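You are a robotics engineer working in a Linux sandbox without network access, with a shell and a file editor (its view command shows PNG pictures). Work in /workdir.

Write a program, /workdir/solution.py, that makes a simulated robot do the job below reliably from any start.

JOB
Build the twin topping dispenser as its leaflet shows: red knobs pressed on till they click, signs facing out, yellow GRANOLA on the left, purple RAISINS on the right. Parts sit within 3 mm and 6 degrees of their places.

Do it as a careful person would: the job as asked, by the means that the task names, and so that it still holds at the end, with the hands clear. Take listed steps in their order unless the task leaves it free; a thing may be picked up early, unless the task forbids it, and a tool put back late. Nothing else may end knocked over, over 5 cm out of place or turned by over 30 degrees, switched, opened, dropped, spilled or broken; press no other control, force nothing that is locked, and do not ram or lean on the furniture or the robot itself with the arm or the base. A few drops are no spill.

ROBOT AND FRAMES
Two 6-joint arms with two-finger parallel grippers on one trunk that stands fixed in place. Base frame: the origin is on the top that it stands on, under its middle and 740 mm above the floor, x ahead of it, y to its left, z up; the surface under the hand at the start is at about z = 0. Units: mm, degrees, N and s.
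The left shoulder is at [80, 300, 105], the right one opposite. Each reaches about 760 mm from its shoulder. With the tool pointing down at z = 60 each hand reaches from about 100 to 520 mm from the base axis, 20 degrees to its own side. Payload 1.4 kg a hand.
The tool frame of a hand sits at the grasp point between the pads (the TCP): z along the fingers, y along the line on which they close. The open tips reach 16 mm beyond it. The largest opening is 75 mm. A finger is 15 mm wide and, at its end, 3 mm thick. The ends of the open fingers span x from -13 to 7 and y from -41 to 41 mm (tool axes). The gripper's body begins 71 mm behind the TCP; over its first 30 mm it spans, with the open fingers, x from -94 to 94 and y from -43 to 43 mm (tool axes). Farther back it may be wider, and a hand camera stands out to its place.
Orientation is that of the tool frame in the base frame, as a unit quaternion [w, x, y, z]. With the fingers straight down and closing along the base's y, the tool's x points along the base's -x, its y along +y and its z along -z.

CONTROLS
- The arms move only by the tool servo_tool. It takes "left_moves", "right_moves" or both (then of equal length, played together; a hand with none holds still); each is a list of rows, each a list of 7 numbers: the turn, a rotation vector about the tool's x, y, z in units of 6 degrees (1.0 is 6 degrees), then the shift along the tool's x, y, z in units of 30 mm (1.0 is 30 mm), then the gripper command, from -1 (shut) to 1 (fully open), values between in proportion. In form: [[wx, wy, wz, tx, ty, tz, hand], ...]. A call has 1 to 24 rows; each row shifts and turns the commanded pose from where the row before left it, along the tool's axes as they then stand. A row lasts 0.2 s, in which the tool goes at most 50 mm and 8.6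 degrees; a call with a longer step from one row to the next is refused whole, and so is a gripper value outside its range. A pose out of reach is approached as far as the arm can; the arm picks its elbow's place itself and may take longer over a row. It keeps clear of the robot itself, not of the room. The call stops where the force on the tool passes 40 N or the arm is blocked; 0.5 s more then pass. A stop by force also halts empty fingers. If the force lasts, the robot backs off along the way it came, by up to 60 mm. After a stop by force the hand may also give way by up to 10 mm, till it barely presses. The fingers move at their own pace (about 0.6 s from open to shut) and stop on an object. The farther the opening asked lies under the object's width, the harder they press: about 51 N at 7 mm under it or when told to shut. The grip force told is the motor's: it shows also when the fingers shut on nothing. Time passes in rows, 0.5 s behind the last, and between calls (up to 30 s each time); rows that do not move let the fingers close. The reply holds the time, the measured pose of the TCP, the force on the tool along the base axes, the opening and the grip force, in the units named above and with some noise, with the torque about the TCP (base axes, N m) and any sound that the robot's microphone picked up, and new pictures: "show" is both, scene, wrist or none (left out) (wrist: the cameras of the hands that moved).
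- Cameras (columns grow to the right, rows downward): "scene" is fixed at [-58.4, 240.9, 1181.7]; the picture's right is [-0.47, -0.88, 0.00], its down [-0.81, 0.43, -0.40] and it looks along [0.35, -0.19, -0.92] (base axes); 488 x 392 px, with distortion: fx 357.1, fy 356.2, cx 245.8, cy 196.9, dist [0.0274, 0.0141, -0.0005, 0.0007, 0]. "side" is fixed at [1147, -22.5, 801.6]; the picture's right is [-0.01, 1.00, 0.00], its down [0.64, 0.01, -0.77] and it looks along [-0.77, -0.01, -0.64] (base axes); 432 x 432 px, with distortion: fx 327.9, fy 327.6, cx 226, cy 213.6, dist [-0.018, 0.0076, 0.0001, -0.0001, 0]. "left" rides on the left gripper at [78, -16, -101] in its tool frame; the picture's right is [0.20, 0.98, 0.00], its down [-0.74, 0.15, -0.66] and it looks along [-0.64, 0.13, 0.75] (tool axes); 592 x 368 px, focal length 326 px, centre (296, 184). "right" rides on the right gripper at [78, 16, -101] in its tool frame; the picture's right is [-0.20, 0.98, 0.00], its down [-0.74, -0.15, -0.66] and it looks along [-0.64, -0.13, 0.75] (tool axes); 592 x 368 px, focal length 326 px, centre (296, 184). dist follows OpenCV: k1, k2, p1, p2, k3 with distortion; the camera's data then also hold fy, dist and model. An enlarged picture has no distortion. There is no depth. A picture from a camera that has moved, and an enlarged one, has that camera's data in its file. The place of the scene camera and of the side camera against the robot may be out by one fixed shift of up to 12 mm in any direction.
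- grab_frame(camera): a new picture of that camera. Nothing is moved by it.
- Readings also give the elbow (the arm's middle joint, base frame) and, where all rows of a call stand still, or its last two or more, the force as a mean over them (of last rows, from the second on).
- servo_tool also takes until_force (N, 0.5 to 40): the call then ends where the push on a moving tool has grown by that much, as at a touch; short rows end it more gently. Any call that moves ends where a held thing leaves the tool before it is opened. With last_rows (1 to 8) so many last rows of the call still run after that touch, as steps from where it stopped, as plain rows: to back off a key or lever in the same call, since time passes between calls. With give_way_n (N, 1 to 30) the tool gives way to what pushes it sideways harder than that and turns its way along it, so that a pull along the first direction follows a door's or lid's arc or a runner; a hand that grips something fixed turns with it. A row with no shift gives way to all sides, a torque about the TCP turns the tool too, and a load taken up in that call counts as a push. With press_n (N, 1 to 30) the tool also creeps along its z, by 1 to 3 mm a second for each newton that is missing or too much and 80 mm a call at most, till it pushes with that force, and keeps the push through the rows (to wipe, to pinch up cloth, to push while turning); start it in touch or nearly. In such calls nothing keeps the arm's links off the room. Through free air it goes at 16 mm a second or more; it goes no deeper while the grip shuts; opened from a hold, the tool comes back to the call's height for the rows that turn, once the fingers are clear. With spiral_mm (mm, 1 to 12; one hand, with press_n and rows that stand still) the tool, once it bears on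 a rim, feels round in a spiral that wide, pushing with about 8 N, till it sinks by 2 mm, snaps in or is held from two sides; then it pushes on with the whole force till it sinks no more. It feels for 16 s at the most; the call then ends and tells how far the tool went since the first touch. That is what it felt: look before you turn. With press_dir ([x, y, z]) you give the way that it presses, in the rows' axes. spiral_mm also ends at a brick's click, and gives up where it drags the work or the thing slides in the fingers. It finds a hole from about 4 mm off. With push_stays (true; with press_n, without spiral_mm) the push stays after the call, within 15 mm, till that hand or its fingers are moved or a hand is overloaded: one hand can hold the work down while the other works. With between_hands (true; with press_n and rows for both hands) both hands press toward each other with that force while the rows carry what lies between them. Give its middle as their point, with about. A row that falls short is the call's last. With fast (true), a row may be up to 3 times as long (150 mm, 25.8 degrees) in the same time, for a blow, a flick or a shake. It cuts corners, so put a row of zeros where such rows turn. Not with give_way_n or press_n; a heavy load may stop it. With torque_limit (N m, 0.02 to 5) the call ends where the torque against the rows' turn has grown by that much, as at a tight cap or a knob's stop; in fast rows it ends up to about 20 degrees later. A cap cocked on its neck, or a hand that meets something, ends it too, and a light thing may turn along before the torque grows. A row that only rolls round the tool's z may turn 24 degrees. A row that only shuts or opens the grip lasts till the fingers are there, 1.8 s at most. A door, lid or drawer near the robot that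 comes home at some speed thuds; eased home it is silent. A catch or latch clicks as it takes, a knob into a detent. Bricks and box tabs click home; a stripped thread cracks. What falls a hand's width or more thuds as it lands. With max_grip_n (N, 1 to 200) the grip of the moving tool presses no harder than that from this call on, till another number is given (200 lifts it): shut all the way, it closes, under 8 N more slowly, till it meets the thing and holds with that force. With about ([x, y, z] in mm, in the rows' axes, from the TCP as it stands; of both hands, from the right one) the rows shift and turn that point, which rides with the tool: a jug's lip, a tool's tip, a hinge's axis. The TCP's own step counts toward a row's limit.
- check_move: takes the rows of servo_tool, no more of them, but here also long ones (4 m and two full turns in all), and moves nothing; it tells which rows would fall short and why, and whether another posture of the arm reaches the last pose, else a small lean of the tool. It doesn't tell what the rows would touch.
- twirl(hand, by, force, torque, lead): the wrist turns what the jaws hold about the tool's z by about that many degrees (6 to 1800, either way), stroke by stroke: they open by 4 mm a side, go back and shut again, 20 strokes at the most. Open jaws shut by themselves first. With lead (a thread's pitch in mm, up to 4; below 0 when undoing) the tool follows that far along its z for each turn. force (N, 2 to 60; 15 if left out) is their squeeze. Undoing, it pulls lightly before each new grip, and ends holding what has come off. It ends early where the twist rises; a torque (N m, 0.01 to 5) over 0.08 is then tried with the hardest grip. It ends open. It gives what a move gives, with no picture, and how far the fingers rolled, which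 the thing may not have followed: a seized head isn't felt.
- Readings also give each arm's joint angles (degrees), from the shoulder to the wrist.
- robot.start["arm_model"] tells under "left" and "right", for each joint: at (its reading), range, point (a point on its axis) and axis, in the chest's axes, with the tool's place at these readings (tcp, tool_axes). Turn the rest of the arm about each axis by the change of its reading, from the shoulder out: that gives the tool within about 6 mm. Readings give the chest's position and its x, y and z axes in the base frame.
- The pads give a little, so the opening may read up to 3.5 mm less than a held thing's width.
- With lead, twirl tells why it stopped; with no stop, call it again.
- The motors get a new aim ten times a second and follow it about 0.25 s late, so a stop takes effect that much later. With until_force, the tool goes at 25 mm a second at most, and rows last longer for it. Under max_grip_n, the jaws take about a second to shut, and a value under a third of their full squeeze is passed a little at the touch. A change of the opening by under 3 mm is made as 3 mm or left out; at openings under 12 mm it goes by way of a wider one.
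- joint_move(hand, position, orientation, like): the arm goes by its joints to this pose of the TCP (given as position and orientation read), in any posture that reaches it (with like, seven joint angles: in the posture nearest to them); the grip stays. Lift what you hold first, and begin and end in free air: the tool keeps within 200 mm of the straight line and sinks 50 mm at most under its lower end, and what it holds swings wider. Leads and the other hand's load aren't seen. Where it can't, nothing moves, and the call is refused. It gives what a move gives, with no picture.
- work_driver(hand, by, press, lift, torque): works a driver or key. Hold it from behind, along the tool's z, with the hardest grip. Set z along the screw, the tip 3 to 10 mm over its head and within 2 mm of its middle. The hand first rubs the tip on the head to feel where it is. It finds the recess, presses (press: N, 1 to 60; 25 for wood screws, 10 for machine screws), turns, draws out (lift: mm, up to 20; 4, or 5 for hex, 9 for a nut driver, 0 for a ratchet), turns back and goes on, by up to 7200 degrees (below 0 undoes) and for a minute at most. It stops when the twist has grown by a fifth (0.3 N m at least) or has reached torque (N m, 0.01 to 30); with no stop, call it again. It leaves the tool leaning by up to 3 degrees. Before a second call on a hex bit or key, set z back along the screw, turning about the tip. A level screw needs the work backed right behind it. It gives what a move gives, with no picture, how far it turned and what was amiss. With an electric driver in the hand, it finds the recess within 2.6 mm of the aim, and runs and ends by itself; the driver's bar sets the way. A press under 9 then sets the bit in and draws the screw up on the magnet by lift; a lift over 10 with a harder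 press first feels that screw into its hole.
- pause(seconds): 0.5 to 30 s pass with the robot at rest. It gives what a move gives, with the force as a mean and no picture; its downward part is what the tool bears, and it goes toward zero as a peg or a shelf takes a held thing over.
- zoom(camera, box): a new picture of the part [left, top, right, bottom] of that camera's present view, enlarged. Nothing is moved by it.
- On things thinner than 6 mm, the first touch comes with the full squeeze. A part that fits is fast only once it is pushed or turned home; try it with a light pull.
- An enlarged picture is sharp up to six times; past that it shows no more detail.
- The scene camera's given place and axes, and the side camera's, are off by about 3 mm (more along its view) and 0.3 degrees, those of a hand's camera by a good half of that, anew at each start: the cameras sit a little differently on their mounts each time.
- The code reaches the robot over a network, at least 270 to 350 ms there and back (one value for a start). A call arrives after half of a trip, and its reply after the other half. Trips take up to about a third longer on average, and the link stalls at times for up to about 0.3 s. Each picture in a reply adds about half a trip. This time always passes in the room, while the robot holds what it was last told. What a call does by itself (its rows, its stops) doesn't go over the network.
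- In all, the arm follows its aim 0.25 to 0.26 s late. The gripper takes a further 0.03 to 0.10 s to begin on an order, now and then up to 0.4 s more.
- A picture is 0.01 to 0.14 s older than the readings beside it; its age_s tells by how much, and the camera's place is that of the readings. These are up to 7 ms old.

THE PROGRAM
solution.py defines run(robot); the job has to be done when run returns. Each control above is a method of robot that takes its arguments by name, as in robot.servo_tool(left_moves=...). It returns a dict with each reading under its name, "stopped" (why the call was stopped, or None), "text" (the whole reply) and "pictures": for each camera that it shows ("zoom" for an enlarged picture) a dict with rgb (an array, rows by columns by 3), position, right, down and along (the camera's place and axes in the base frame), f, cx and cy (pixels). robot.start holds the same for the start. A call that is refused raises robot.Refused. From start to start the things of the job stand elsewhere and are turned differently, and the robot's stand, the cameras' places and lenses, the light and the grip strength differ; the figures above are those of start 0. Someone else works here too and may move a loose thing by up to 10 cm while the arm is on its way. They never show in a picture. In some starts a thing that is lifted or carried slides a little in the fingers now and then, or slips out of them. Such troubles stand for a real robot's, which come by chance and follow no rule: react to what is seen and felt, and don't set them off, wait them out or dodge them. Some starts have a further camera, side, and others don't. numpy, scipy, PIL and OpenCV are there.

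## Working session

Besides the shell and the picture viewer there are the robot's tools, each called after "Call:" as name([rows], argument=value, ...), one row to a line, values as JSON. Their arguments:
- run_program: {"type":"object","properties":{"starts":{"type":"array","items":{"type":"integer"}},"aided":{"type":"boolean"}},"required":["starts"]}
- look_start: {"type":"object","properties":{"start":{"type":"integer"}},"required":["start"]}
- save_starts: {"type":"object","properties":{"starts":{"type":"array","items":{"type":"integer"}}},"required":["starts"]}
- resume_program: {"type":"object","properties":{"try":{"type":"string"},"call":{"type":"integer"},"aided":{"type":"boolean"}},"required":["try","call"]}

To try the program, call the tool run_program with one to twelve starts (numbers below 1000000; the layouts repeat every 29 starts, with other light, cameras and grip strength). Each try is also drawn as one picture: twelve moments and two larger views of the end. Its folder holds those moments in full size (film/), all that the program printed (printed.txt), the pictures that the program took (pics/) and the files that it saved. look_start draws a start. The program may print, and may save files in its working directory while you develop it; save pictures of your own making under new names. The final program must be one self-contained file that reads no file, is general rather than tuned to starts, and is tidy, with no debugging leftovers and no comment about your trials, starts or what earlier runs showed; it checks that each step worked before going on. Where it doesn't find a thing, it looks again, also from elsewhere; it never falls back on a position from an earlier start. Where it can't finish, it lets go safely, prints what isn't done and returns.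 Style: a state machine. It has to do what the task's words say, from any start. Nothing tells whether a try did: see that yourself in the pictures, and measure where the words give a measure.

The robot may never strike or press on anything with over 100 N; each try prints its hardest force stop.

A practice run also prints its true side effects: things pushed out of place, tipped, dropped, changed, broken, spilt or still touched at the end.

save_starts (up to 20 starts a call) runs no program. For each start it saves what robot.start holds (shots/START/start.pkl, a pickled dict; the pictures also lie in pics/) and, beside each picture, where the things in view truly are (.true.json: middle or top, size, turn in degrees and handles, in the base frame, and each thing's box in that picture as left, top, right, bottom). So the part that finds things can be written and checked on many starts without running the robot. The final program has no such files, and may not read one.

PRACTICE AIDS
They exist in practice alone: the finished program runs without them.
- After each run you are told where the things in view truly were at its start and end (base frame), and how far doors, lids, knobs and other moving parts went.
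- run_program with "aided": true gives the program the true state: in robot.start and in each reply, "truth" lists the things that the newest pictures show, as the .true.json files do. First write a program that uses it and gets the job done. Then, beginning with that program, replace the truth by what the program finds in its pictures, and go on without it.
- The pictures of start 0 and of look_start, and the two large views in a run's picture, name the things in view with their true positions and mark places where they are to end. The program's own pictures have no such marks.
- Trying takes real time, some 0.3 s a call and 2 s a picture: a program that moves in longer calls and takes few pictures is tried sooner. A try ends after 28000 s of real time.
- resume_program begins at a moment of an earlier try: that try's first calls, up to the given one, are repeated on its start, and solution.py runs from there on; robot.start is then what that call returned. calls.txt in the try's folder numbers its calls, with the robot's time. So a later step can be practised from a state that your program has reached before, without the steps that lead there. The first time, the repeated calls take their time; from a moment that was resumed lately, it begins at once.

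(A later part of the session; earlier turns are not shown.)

```bash
cd /workdir && cat src/e_*.py src/f_*.py
```

```text
# ---------------------------------------------------------------- the arms

LOW = np.array([-148.0, -88.0, 22.0, -89.0, -84.0, -119.0])
HIGH = np.array([148.0, 118.0, 175.0, 89.0, 84.0, 119.0])
LINKS = np.array([[0, 0, 0], [20, 0, 0], [0, 0, 264], [245, 0, 60], [74, 0, 0], [0, 0, 0]], float)
JOINT_AXES = (2, 1, 1, 1, 2, 0)
TOOL = shift(166.3, 0, -44) @ turn(Y, 90)
WIDEST, NARROWEST = 75.0, 14.0
BASE_DOUBT = (0.5, 0.6, 0.1, 10, 6, 2.5)
JOINT_DOUBT = (0.8, 0.6, 0.6, 2.8, 2.3, 3.5)
MOUNT_DOUBT = (0.2, 0.2, 0.2, 1.2, 1.2, 1.2)
FRICTION = np.array([0.13, 0.24, 0.3, 0.3, 0.18, 0.16])
STIFFNESS = 1000 * np.array([80, 80, 80, 10, 10, 10])
WOBBLE = np.array([0.25, 0.25, 0.25, 1.0, 1.0, 1.0])


def link_steps(q):
    """Each link's pose in the link before it, for joint angles of any leading shape."""
    a = np.radians(np.asarray(q, float) - (0, 0, 90, 0, 0, 0))
    step = np.zeros(a.shape + (4, 4))
    step[..., :3, 3], step[..., 3, 3] = LINKS, 1
    for k, axis in enumerate(JOINT_AXES):
        i, j = (axis + 1) % 3, (axis + 2) % 3
        step[..., k, axis, axis] = 1
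        step[..., k, i, i] = step[..., k, j, j] = np.cos(a[..., k])
        step[..., k, j, i], step[..., k, i, j] = np.sin(a[..., k]), -np.sin(a[..., k])
    return step


def frames(base, q, tool=TOOL):
    """Poses of the six links and the tool."""
    chain = list(itertools.accumulate(np.moveaxis(link_steps(q), -3, 0), np.matmul, initial=base))[1:]
    return np.stack(chain + [chain[-1] @ tool], -3)


def inverse(T):
    """Joint angles for tool poses seen from the shoulder; NaN where the arm is too short."""
    x, y, z = T[..., :3, 0], T[..., :3, 1], T[..., :3, 2]
    wrist = T[..., :3, 3] - TOOL[0, 3] * z + TOOL[2, 3] * x
    heading = np.arctan2(wrist[..., 1], wrist[..., 0])
    c, s = np.cos(heading), np.sin(heading)
    swing = np.arcsin(np.clip(c * z[..., 1] - s * z[..., 0], -1, 1))
    pitch = np.arctan2(-z[..., 2], c * z[..., 0] + s * z[..., 1])
    pitch = np.where(pitch < -np.pi / 2, pitch + 2 * np.pi, pitch)
    up = np.stack([np.sin(pitch) * c, np.sin(pitch) * s, np.cos(pitch)], -1)
    roll = np.arctan2((y * up).sum(-1), -(x * up).sum(-1))
    u = np.hypot(wrist[..., 0], wrist[..., 1]) - LINKS[1, 0] - LINKS[4, 0] * np.cos(pitch)
    v = wrist[..., 2] + LINKS[4, 0] * np.sin(pitch)
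    upper, fore, span = LINKS[2, 2], norm(LINKS[3]), np.hypot(u, v)
    cosine = (upper ** 2 + span ** 2 - fore ** 2) / (2 * upper * span)
    lean = np.arctan2(u, v) - np.arccos(np.where(np.abs(cosine) <= 1, cosine, np.nan))
    slope = np.arctan2(upper * np.cos(lean) - v, u - upper * np.sin(lean)) + np.arctan2(LINKS[3, 2], LINKS[3, 0])
    return np.degrees(np.stack([heading, lean, slope - lean + np.pi / 2, pitch - slope, swing, roll], -1))


def leeway(q):
    """Degrees to the nearest joint limit or to a wrist over the first axis; negative if out of reach."""
    lean, slope, pitch = np.moveaxis(np.radians(np.cumsum(q[..., 1:4], -1) - (0, 90, 90)), -1, 0)
    out = LINKS[1, 0] + LINKS[2, 2] * np.sin(lean) + LINKS[3, 0] * np.cos(slope) + LINKS[3, 2] * np.sin(slope) \
        + LINKS[4, 0] * np.cos(pitch)
    return np.nan_to_num(np.minimum(np.minimum(q - LOW, HIGH - q).min(-1), (out - 90) / 4), nan=-99.0)


def row_of_balls(first, last, radius, count):
    return np.c_[np.linspace(first, last, count), np.full(count, radius)]


def finger_balls():
    """Balls (x, y, z, r) that fill the finger on the side of +y when the gripper is shut."""
    rows = ((14, -8, 2, 3), (9, -14, 2.5, 3), (3, -22, 3.3, 3), (-4, -30, 4.2, 3), (-12, -37, 5.3, 3),
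            (-22, -45, 6.6, 3), (-34, -57, 8.3, 4), (-48, -76, 10, 4), (-63, -97, 12, 5))
    return np.vstack([row_of_balls((x + r, r, z), (7 - r, r, z), r, count) for z, x, r, count in rows])


def body_balls(camera):
    rails = [row_of_balls((-85, y, -75), (-4, y, -75), 17, 4) for y in (-29, 0, 29)]
    head = camera + (5, 0, -7)
    return np.vstack(rails + [row_of_balls((-44, 0, -105), (-44, 0, -165), 35, 3), [(-82, 0, -98, 20), (*head, 21)],
                              row_of_balls((-8, 5, -117), head - (22, 0, 0), 9, 5)])


FINGER_BALLS = finger_balls()
LINK_BALLS = {1: row_of_balls((0, 0, 0), (0, 0, 264), (50, 44, 40, 39, 40, 45, 50), 7),
              2: row_of_balls((35, 0, 55), (245, 0, 60), (48, 43, 39, 39, 43, 46), 6),
              3: np.vstack([row_of_balls((74, 0, 35), (74, 0, 72), 44, 2), [(30, 0, 45, 48)]])}
LINK_COUNT = sum(len(balls) for balls in LINK_BALLS.values())
MAST = np.vstack([[(0, 0, 10, 58)], row_of_balls((0, 0, 60), (-119, 4, 658), 36, 14), [(-119, 4, 700, 55)]])
PLATES = np.vstack([row_of_balls((60, y - 80, -18), (60, y + 80, -18), 48, 5) for y in (300, -300)])
COLUMNS = np.vstack([row_of_balls((60, y, 40), (60, y, 90), 52, 2) for y in (300, -300)])
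FURNITURE = np.vstack([MAST, PLATES, COLUMNS])
KEEP_OUT = np.vstack([MAST, PLATES + (0, 0, 0, 4), COLUMNS + (0, 0, 0, 14)])


class Arm:
    """One arm: what it reads, what it was last told, and where its hand truly is."""

    def __init__(self, name, belief, start, finger):
        self.name, self.belief = name, belief
        self.shoulder = shift(60, 300 * SIDE[name], 105)
        self.base = parent = Node(self.shoulder)
        belief.doubt(self.base, BASE_DOUBT)
        self.links, self.joints = [], []
        for axis, spread in zip(JOINT_AXES, JOINT_DOUBT):
            self.links.append(Node(np.eye(4), parent))
            parent = Node(np.eye(4), self.links[-1], basis=np.eye(6)[:, [axis]])
            self.joints.append(parent)
            belief.doubt(parent, [spread])
        self.hand = Node(TOOL, parent)
        belief.doubt(self.hand, WOBBLE)
        reading = quaternion_pose(start[name + "_position"], start[name + "_orientation"])
        camera = camera_pose(start["pictures"][name])
        self.picture_bias = camera[:3, 3] - apply(reading, (78, -16 * SIDE[name], -101))
        self.mount = inv(reading) @ moved(camera, -self.picture_bias)
        self.camera = Node(self.mount, self.hand)
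        belief.doubt(self.camera, MOUNT_DOUBT)
        self.fingers = [Node(mirror(1, side), self.hand, finger) for side in (1, -1)]
        self.body = body_balls(self.mount[:3, 3])
        self.q, self.load, self.opening, self.trail, self.jolted = np.zeros(6), None, WIDEST, [], False
        self.read(start)
        self.rest()

    def rest(self):
        """Take it that the robot's command for this arm is where the arm is."""
        self.aim, self.goal, self.trim, self.heading = self.reading, self.q, np.zeros(6), np.zeros(6)

    def commands(self, path):
        """Poses that lead the hand through joint readings: friction makes each joint trail in the way it last went."""
        leads, self.trim = [], self.trim * np.exp(-norm(path[-1] - self.goal) / 150)
        for step in np.diff([self.q, *path], axis=0):
            self.heading = np.clip(self.heading + step / (0.25 * FRICTION), -1, 1)
            leads.append(FRICTION * self.heading)
        return self.trimmed(path + leads)

    def trimmed(self, q):
        """The poses to ask for, so that the soft joints come to these readings under the load."""
        if self.load is not None:
            middles = (self.frames(q)[:, 6] @ self.load.local @ shift(self.load.shape.middle))[:, :3, 3]
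            q = q + self.load.kind.weight * self.bend(q, middles)[..., 2]
        return self.reading_at(np.clip(q + self.trim, LOW - 0.5, HIGH + 0.5))

    def read(self, reply):
        self.gap, self.force = reply[self.name + "_finger_gap"], np.array(reply[self.name + "_wrist_force"])
        self.stand_at(quaternion_pose(reply[self.name + "_position"], reply[self.name + "_orientation"]))
        for finger, side in zip(self.fingers, (1, -1)):
            finger.local = shift(0, side * self.gap / 2, 0) @ mirror(1, side)

    def read_picture(self, picture):
        self.stand_at(moved(camera_pose(picture), -self.picture_bias) @ inv(self.mount))

    def stand_at(self, reading):
        """Take a new reading of the tool; what the joints' offsets don't explain fades with the way gone."""
        q = inverse(inv(self.shoulder) @ reading)
        q = self.q if np.isnan(q).any() else q
        keep = np.exp(-0.005 - norm(q - self.q) / 40)
        self.q, self.reading = q, reading
        self.hand.local = blend(TOOL, self.hand.local, keep)
        self.belief.doubt(self.hand, WOBBLE * np.sqrt(1 - keep ** 2), keep)
        for link, step in zip(self.links, link_steps(q)):
            link.local = step

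    def lag(self):
        """How many mm the hand still lacks to its goal."""
        return apart(self.reading_at(self.goal), self.reading)[0]

    def stray(self):
        """How far the load, or else the fingers, are from where the goal has them."""
        points = FINGER_BALLS[:15, :3] if self.load is None else apply(self.load.local, self.load.shape.skin)
        return float(np.linalg.norm(apply(self.reading_at(self.goal), points) - apply(self.reading, points), axis=1).mean())

    def offsets(self):
        return np.array([rotvec(joint.local)[axis] for joint, axis in zip(self.joints, JOINT_AXES)])

    def solve(self, T):
        """The joint readings at which the hand truly has these poses."""
        return inverse(inv(self.base.pose) @ T @ inv(self.hand.local) @ TOOL) - self.offsets()

    def frames(self, q):
        return frames(self.base.pose, q + self.offsets(), self.hand.local)

    def reading_at(self, q):
        return frames(self.shoulder, q)[..., 6, :, :]

    def bend(self, q, point):
        """By how many degrees each joint's command has to lead for each newton that is pushed through a point."""
        F = self.frames(q)
        axes = np.stack([F[..., k, :3, axis] for k, axis in enumerate(JOINT_AXES)], -2)
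        return np.degrees(cross(axes, point[..., None, :] - F[..., :6, :3, 3])) / STIFFNESS[:, None]

    def hand_balls(self, gap):
        """Balls (x, y, z, r) of the hand in its own frame, for openings of any leading shape."""
        finger = FINGER_BALLS + np.multiply.outer(np.asarray(gap) / 2, (0, 1, 0, 0))[..., None, :]
        body = np.broadcast_to(self.body, finger.shape[:-2] + self.body.shape)
        return np.concatenate([finger, finger * (1, -1, 1, 1), body], -2)

    def balls(self, q, gap):
        """Balls of the hand and then of the links, in the base frame."""
        F = self.frames(q)
        parts = [(6, self.hand_balls(gap)), *LINK_BALLS.items()]
        return np.concatenate([carry(F[..., k, :, :], balls) for k, balls in parts], -2)


class Push:
    """An arm that bears on a point. Each soft joint is led by just what the force takes, so the hand keeps its attitude."""

    def __init__(self, arm, point):
        self.arm, self.point, self.rest, self.start, self.bend = arm, point, arm.goal, arm.q, arm.bend(arm.goal, point)
        self.lead = np.nan_to_num(inverse(inv(arm.shoulder) @ arm.aim) - arm.goal)

    def goals(self, force, sways):
        """The joint readings to aim at, making up for what the arm and the work have yielded, with the line of the
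        force shifted by each of the sways."""
        lost = np.linalg.lstsq(self.bend, self.arm.q - self.start, rcond=None)[0]
        lost *= min(0.6 * norm(force) / (norm(lost) + 1e-9), 1)
        leads = [self.arm.bend(self.rest, self.point + sway) @ (force + lost) for sway in sways]
        return np.clip(self.rest + leads, LOW + 1 - self.lead, HIGH - 1 - self.lead)


def carry(T, balls):
    centres = balls[..., :3] @ np.swapaxes(T[..., :3, :3], -1, -2) + T[..., None, :3, 3]
    return np.concatenate([centres, np.broadcast_to(balls[..., 3:], centres.shape[:-1] + (1,))], -1)



# ---------------------------------------------------------------- talking to the robot

TRAVEL, CREEP = 38.0, 9.0
TRIM_LIMIT = np.array([2, 2.5, 2.5, 6, 5, 5])


class Setback(Exception):
    """A step didn't work out; the text says why."""


def resample(corners, count):
    """Points at even steps of the index along a chain of corners."""
    corners = np.asarray(corners, float)
    return np.column_stack([np.interp(count, np.arange(len(corners)), column) for column in corners.T])


def paced(arm, corners, pace):
    """Joint readings, one for each row, that follow the corners at up to pace mm a row and ease in and out."""
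    index = np.linspace(0, len(corners) - 1, 24 * len(corners) - 23)
    q = resample(corners, index)
    T = arm.reading_at(q)
    way = np.linalg.norm(np.diff(T[:, :3, 3], axis=0), axis=1)
    angle = np.degrees(np.linalg.norm(np.diff(T[:, :3, :3], axis=0), axis=(1, 2))) / np.sqrt(2)
    effort = np.max([way, 5.0 * angle, 4.0 * np.abs(np.diff(q, axis=0)).max(1)], axis=0) / pace
    effort = np.cumsum(np.r_[0, effort + 1e-6])
    for count in itertools.count(1):
        steps = np.minimum(np.minimum(np.arange(count) + 1, count - np.arange(count)) / 2.5, 1)
        if steps.sum() >= effort[-1]:
            return resample(corners, np.interp(np.cumsum(steps) / steps.sum() * effort[-1], effort, index))


def shadowed(eye, points, balls):
    """Which points have one of the balls between them and the eye."""
    rays = points - eye
    ahead = np.clip((balls[:, :3] - eye) @ rays.T / (rays ** 2).sum(1), 0, 1)
    return (np.linalg.norm(eye + ahead[..., None] * rays - balls[:, None, :3], axis=2) < balls[:, 3:]).any(0)


def split_long_steps(starts, poses):
    """Each arm's poses, with more put in where a step is longer than a row may be, and the index of each."""
    index, filled = [], {arm: [] for arm in poses}
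    for k in range(len(next(iter(poses.values())))):
        steps = {arm: (p[k - 1] if k else starts[arm], p[k]) for arm, p in poses.items()}
        count = int(max(np.max(np.divide(apart(*step), (48, 8.3))) for step in steps.values())) + 1
        index += [k] * count
        for arm, step in steps.items():
            filled[arm] += [blend(*step, (n + 1) / count) for n in range(count)]
    return filled, index


def rows_through(arm, poses, opening):
    steps = [twist(inv(a) @ b) for a, b in itertools.pairwise([arm.aim, *poses])]
    return [[*(s[:3] / 6).tolist(), *(s[3:] / 30).tolist(), 2 * float(opening) / WIDEST - 1] for s in steps]


class Rig:
    """Both arms and all cameras."""

    def __init__(self, robot):
        self.robot, self.belief = robot, Belief()
        finger = finger_shape()
        self.arms = {name: Arm(name, self.belief, robot.start, finger) for name in SIDE}
        self.cameras = {name: arm.camera for name, arm in self.arms.items()}
        self.lenses = {name: (p["f"], np.array([p["cx"], p["cy"]]), np.array(p["rgb"].shape[1::-1]))
                       for name, p in robot.start["pictures"].items()}
        self.snaps = 0
        self.fixed = [name for name in self.lenses if name not in SIDE]
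        for name in self.fixed:
            self.cameras[name] = Node(camera_pose(robot.start["pictures"][name]))
            self.belief.doubt(self.cameras[name], (0.3, 0.3, 0.3, 8, 8, 9))

    def call(self, control, **arguments):
        try:
            reply = getattr(self.robot, control)(**arguments)
        except self.robot.Refused as refusal:
            raise Setback(f"{control} was refused: {refusal}")
        self.snaps += bool(re.search(r"heard.*(snap|click)", reply["text"]))
        for name, arm in self.arms.items():
            if name + "_position" in reply:
                arm.read(reply)
        return reply

    def play(self, paths, **options):
        """Send each arm through its joint readings, one a row. Gives the last reply."""
        count = max(len(path) for path in paths.values())
        paths = {arm: np.asarray(path)[np.minimum(np.arange(count), len(path) - 1)] for arm, path in paths.items()}
        poses, index = split_long_steps({arm: arm.aim for arm in paths}, {arm: arm.commands(q) for arm, q in paths.items()})
        for first in range(0, len(index), 24):
            part = slice(first, first + 24)
            moves = {arm.name + "_moves": rows_through(arm, poses[arm][part], arm.opening) for arm in paths}
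            reply = self.call("servo_tool", **moves, **options)
            for arm, q in paths.items():
                arm.aim, arm.goal = poses[arm][part][-1], q[index[part][-1]]
                arm.trail = [*arm.trail, *q[index[part]]][-60:]
            if reply["stopped"] or "out of reach" in reply["text"]:
                for arm in paths:
                    arm.rest()
                    arm.jolted = True
                raise Setback(f"the move stopped: {reply['stopped'] or 'out of reach'}")
        return reply

    def allows(self, arm, postures, opening):
        """Whether the robot would let the arm go through these postures without meeting its own body."""
        way = resample([arm.goal, lifted(arm.goal, VIA_POSTURES[0], 1), lifted(postures[0], VIA_POSTURES[0], 1), postures[0]],
                       np.linspace(0, 3, 25 - len(postures))[1:])
        rows = rows_through(arm, arm.reading_at(np.vstack([way, postures])), opening)
        text = self.call("check_move", **{arm.name + "_moves": rows})["text"]
        short = re.search(r"fall short: row ([\d, ]+).*body", text)
        return not short or max(map(int, short[1].split(","))) <= len(way)

    def move(self, routes, pace=TRAVEL, slack=15.0, **options):
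        """Take each arm from where it is through the corners of its route, to within slack mm."""
        reply = self.play({arm: paced(arm, [arm.goal, *route], pace) for arm, route in routes.items()}, **options)
        for arm in routes:
            if arm.lag() > slack:
                arm.jolted = True
                raise Setback(f"the {arm.name} arm is held back")
        return reply

    def line(self, arm, T, pace=CREEP, **options):
        """Take the hand straight to a pose."""
        start = arm.frames(arm.goal)[6]
        way, angle = apart(start, T)
        q = arm.solve(np.array([blend(start, T, s) for s in np.linspace(0, 1, int(way / 10 + angle / 3) + 2)[1:]]))
        if leeway(q).min() < -1:
            raise Setback(f"the {arm.name} arm doesn't reach")
        return self.move({arm: q}, pace, **options)

    def settle(self, arm, within, tries=3):
        """Trim the command till the hand is within so many mm of its goal."""
        for _ in range(tries):
            if arm.stray() < within:
                break
            arm.trim = np.clip(arm.trim + 0.55 * (arm.goal - arm.q), -TRIM_LIMIT, TRIM_LIMIT)
            self.play({arm: [arm.goal]})

    def bear(self, push, force, sways=()):
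        """Bring a push to a force and sway it, and tell whether the robot lets the command go that far."""
        arm, goals = push.arm, push.goals(force, [np.zeros(3), *sways])
        path = np.vstack([paced(arm, [arm.goal, goals[0]], CREEP), goals[1:]])
        rows = rows_through(arm, arm.trimmed(path[-24:]), arm.opening)
        if "fall short: row" in self.call("check_move", **{arm.name + "_moves": rows})["text"]:
            return False
        self.play({arm: path})
        return True

    def relax(self, push):
        self.move({push.arm: [push.rest]}, 2 * CREEP, slack=40)

    def grip(self, arm, opening, **options):
        arm.opening = float(np.clip(opening, 0, WIDEST))
        return self.play({arm: [arm.goal]}, **options)

    def blockers(self, camera):
        """Balls of the robot that stand in a camera's way; its own fingers are modelled as shapes."""
        return np.vstack([FURNITURE] + [arm.balls(arm.q, arm.gap) for arm in self.arms.values() if arm.name != camera])

    def pixels(self, camera, points):
        f, centre, _ = self.lenses[camera]
        c = apply(inv(self.cameras[camera].pose), points)
        return centre + f * c[..., :2] / np.maximum(c[..., 2:], 1.0)

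    def sees(self, camera, points):
        """The share of the points that lie in a camera's picture and clear of the robot."""
        pixels, eye = self.pixels(camera, points), self.cameras[camera].pose[:3, 3]
        inside = np.all((pixels > 0) & (pixels < self.lenses[camera][2]), axis=1)
        return float((inside & ~shadowed(eye, points, self.blockers(camera))).mean())

    def picture(self, camera, box=None):
        if box is None:
            picture = self.call("grab_frame", camera=camera)["pictures"][camera]
        else:
            picture = self.call("zoom", camera=camera, box=[int(b) for b in box])["pictures"]["zoom"]
        if camera in self.arms:
            self.arms[camera].read_picture(picture)
        return picture

    def view(self, camera, points=None):
        """A view of all that a hand's camera sees, or one enlarged on the points; None if they are out of sight."""
        box = None
        if points is not None:
            size = self.lenses[camera][2]
            pixels = np.clip(self.pixels(camera, points), 0, size)
            if np.ptp(pixels, axis=0).min() < 6:
                return None
            span = size * np.clip(((np.ptp(pixels, axis=0) + 8) / size).max(), 1 / 6, 0.98)
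            corner = np.clip((pixels.min(0) + pixels.max(0) - span) / 2, 0, size - span)
            box = (*corner, *(corner + span))
        return View(self.picture(camera, box), self.cameras[camera], self.blockers(camera))

    def panorama(self, camera, points, detail):
        """One view, with detail pixels to the mm, pieced together from enlargements that cover the points."""
        f, centre, size = self.lenses[camera]
        scale = max(detail * self.cameras[camera].pose[2, 3] / f, 1.1)
        pixels = self.pixels(camera, points)
        pixels = pixels[np.all((pixels > 0) & (pixels < size), axis=1)]
        low, high, span = pixels.min(0), pixels.max(0), size / scale
        counts = np.ceil((high - low) / (0.94 * span)).astype(int)
        rgb = np.zeros((*(scale * (high - low)).astype(int)[::-1], 3), np.uint8)
        filled = np.zeros(rgb.shape[:2], bool)
        for tile in sorted(itertools.product(*map(range, counts)), key=lambda tile: norm(tile - (counts - 1) / 2)):
            middle = low + (np.array(tile) + 0.5) * (high - low) / counts
            if np.all(np.abs(pixels - middle) < span / 2, axis=1).any():
                corner = np.clip(middle - span / 2, 0, size - span)
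                part = self.picture(camera, (*corner, *(corner + span)))
                k = scale * f / part["f"]
                offset = scale * (centre - low) - 0.5 - k * (np.array([part["cx"], part["cy"]]) - 0.5)
                piece = cv2.warpAffine(part["rgb"], np.c_[k * np.eye(2), offset], rgb.shape[1::-1], None, cv2.INTER_LINEAR)
                own = cv2.erode(np.uint8(piece.any(2)), np.ones((5, 5))) > 0
                both = own & filled
                gain = np.median((rgb[both] + 1.0) / (piece[both] + 1.0), axis=0) if both.sum() > 200 else 1.0
                rgb[own], filled = np.clip(piece[own] * gain, 0, 255), filled | own
        rgb[~filled] = np.median(rgb[filled][::9], axis=0)
        cx, cy = scale * (centre - low)
        return View({"rgb": rgb, "f": scale * f, "cx": cx, "cy": cy}, self.cameras[camera], self.blockers(camera))
```

```bash
cd /workdir && cat src/g_*.py
```

```text
# ---------------------------------------------------------------- how each kind of part is held and put in

PAD = np.array([-2.0, 0.0, 8.0])


def pinch(point, axis, width, cost=0.0, depth=PAD[2]):
    """Holds (tool pose in the part, width, cost) that close along an axis on a point, from all around that axis."""
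    axis = unit(axis)
    first = unit(cross(axis, X if abs(axis[2]) > 0.9 else Z))
    frame = axes_pose(point, first, axis, cross(first, axis))
    return [(frame @ flip @ lean @ shift(-PAD[0], 0, -depth), width, cost) for flip in turns(Z, 2) for lean in turns(Y, 40)]


def pushes(point, lowest):
    """Holds in which the fingertips, a little apart, stand before a point to push it along y."""
    finger = FINGER_BALLS + (0, NARROWEST / 2, 0, 0)
    holds = []
    for lean, side, roll in itertools.product(range(0, 61, 15), range(-40, 41, 20), turns(Z, 8)):
        tool = turn(X, 180 + lean) @ turn(Y, side) @ roll
        x, y, z, r = carry(tool, np.vstack([finger, finger * (1, -1, 1, 1)])).T
        rise = lowest - (z - r).min()
        first = np.argmax(np.where(z + rise - r < 2 * point[2] - lowest, y + r, -np.inf))
        holds.append((moved(tool, (point[0] - x[first], point[1] - 1 - y[first] - r[first], rise)), 0.0, 0.0))
    return holds


def downward(heights, drops=(0,)):
    """Ways straight down, one for each height at which the part may be let go."""
    return [[(0, 0, h) for h in (*heights, drop)] for drop in drops]


SIGNS = ("granola", "raisins")
HALF_TURN = turn(Z, 180)
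LOOKALIKES = {"stand": [HALF_TURN], "pan": [HALF_TURN], "housing": [turn(Z, 90)], "wheel": [HALF_TURN],
              "hopper": list(turns(Z, 4)[1:]), "leaflet": [shift(105, 0, 0), shift(-105, 0, 0)]}

PLAY = {"pan": (2.2, 7, 4), "chute": (1.5, 1.5, 5), "housing": (2, 2, 4), "wheel": (1.8, 1.4, 4), "knob": (1.3, 4, 1.3),
        "hopper": (2, 2, 4), "granola": (1.7, 1.1, 4), "raisins": (1.7, 1.1, 4), "cover": (2.4, 2.4, 4)}
THRUST = np.array([0, 1, -0.55])
FALLS = {"pan": [(182.9, 0)], "chute": [(180, 0), (76.2, 0)], "housing": [(180, 0), (90, 0), (0, 90)], "wheel": [(-58, 0)],
         "knob": [(61, 0), (180, 0)], "hopper": [(180, 0), (-90, 0), (0, 90), (0, -90), (96, 0)],
         "granola": [(90, 0), (-90, 0)], "raisins": [(90, 0), (-90, 0)], "cover": [(151, 0), (180, 0)]}
SPINS = {"chute": Z, "knob": Z, "wheel": Y}
WEIGHTS = {"hopper": 1.3, "granola": 0.1, "raisins": 0.1}
CLARITY = {"hopper": 0.64, "leaflet": 0.8}
LEANS = {"pan": hinged((0, 52, 0), X, -1.8)}
MISFITS = {"pan": [shift(0, -4, 0), shift(0, -9, 0), shift(0, 3, 0) @ hinged((0, -52, 0), X, 4.4),
                   shift(3.5, 0, 0) @ hinged((-37, 0, 0), Y, -4.3), shift(-3.5, 0, 0) @ hinged((37, 0, 0), Y, 4.3)],
           "wheel": [shift(0, 0, 4), shift(0, 0, 9), turn(Y, 20), turn(Y, 40)]}


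class Kind:
    """Each way lists offsets from the seat: those where the part is lined up, one just inside the base part,
    and the one where it is let go."""

    def __init__(self, name, shape, symmetry=None, holds=(), seat=None, base=None, ways=()):
        self.name, self.shape, self.seat, self.base = name, shape, seat, base
        self.symmetry = np.eye(4)[None] if symmetry is None else symmetry
        self.looks = [np.eye(4)] + LOOKALIKES.get(name, [])
        self.misfits = [np.eye(4)] + MISFITS.get(name, [shift(0, 0, 4), shift(0, 0, 9)])
        self.weight, self.lean, self.clarity = WEIGHTS.get(name, 0.5), LEANS.get(name, np.eye(4)), CLARITY.get(name, 1)
        self.ways = np.array(ways, float)
        rests = [turn(X, a) @ turn(Y, b) for a, b in [(0, 0), *FALLS.get(name, [])]]
        self.rests = [moved(R, -Z * apply(R, shape.hull)[:, 2].min()) for R in rests]
        self.perches = self.rests[:2 if name == "knob" else 1]
        self.delivered = moved(self.rests[0], 4 * Z * (name in SIGNS))
        twins = {min(map(tuple, (self.symmetry @ hold[0] + 1e-4).round(1).reshape(-1, 16))): hold for hold in holds}
        self.holds = list(twins.values())
        self.play, self.spin = np.array(PLAY.get(name, (1, 1, 1))), SPINS.get(name, np.zeros(3))
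        self.lead = shape.skin[shape.skin[:, 2] < 26]

    def period(self, rest):
        """The turn on the table after which the thing looks the same again."""
        return 360 / np.isclose((rest @ self.symmetry @ inv(rest))[:, 2, 2], 1).sum()

    def twin(self, pose, like):
        """Of the poses that look the same as this one, the one nearest to like."""
        twins = pose @ self.symmetry
        best = twins[np.argmax((twins[:, :3, :3] * like[:3, :3]).sum((1, 2)))]
        return best @ turn(self.spin * rotvec(inv(best) @ like))


def make_kinds():
    quarters = turns(Z, 4)[:, :3, :3]
    pan = pinch((0, -65.5, 16), X, 27.2, 0, 10) + pinch((0, 53.2, 13), Y, 2.4, 1, 10) \
        + [h for x in (-38.8, 38.8) for y in (0, -37) for h in pinch((x, y, 14), X, 2.4, 1 - y / 37, 10)] \
        + [h for x in (-24, 24) for h in pinch((x, -53.2, 13), Y, 2.4, 2, 10)]
    housing = pinch((0, 0, 28), X, 58) + pinch((0, 0, 22), Y, 58, 1) + pinch((27.5, 0, 33), X, 3, 4) \
        + [h for x in (-15, 15) for h in pinch((x, 27.5, 34), Y, 3, 6, 10)]
    wheel = pinch((0, 0, 17), X, 24.6) + pinch((0, 0, 19), Y, 44, 0.5, 10) + pinch((0, -41, 0), X, 10, 1.5)
    hopper = [h for R in quarters for y in (-27, 0, 27) for h in pinch(R @ (46.75, y, 94), R @ X, 2.5, abs(y) / 15)]
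    sign = pinch((0, 0, 33), Y, 4, 0.5, 11) + pinch((0, 0, 32), X, 50, 0, 11)
    cover = [h for a in range(0, 90, 18) for h in pinch((0, 0, 23), turn(Z, a)[:3, 0], 23.4, 0, 9)]
    signs = [Kind(name, sign_shape(tint), None, sign, shift(0, -51, 191.6), "hopper", downward((50, 31.5, 23), (15, 18, 21)))
             for name, tint in zip(SIGNS, ("yellow", "purple"))]
    under_shelf = [[(x, y, z), (0, short, z), (0, short, 10), (0, short, drop), (0, end, drop)]
                   for x, y in ((0, -87), (-120, -25), (120, -25)) for z in (18, 40)
                   for short, end, drop in ((-8, 1.5, 0.7), (-20, -17, 1.5))]
    kinds = [
        Kind("stand", stand_shape()), Kind("rack", rack_shape(), turns(Z, 2)), Kind("leaflet", leaflet_shape()),
        Kind("pan", pan_shape(), None, pan, shift(0, -18.7, 9.8), None, under_shelf),
        Kind("chute", chute_shape(), turns(Z, 24), pinch((0, 0, 33), X, 57) + pinch((0, 0, 17), X, 43.4, 2), shift(0, 0, 57.4), None,
             downward((62, 31, 23), (0, 8, 12, 16))),
        Kind("housing", housing_shape(), turns(Z, 2), housing, shift(0, 0, 95.4), None, downward((32, 16, 6), (0, 3))),
        Kind("wheel", wheel_shape(), turns(Y, 6), wheel, shift(0, 0, 127.6), "housing", downward((44, 19.5, 7), (0, 3))),
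        Kind("knob", knob_shape(), turns(Z, 24), pinch((0, 0, 22), X, 40.8) + pinch((0, 0, 22), X, 40.8, 0.5, 12),
             shift(0, -38.5, 127.6) @ ALONG_Y, "wheel", [[(0, -y, 0) for y in (32, 18, 9, 4)]]),
        Kind("hopper", hopper_shape(), None, hopper, shift(0, 0, 127.6), "housing", downward((34, 11.5, 2))),
        *signs,
        Kind("cover", cover_shape(), turns(Z, 4), cover, shift(0, 0, 226.6), "hopper", downward((24, 10, 3), (0, 2)))]
    return {kind.name: kind for kind in kinds}


STOCK = {"leaflet": 1, "stand": 1, "pan": 2, "wheel": 2, "knob": 2, "granola": 1, "raisins": 1, "rack": 1, "housing": 2,
         "cover": 2, "chute": 2, "hopper": 2}
STEPS = (("pan", "pan"), ("chute", "chute"), ("housing", "housing"), ("wheel", "wheel"), ("knob", "knob"),
         ("hopper", "hopper"), SIGNS, ("cover", "cover"))


class Thing(Node):
    """A thing that lies on the table, rides in a hand, or sits at a station of the stand."""

    def __init__(self, kind, pose):
        super().__init__(pose, shape=kind.shape)
        self.kind, self.station, self.relays = kind, None, 0
        self.tumbled = self.unread = self.proven = False

    def ride_on(self, parent, pose):
        self.parent = parent
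        self.pose = pose

    @property
    def carried(self):
        return self.parent is not None and not isinstance(self.parent, Thing)

    @property
    def middle(self):
        return apply(self.pose, self.shape.middle)
```

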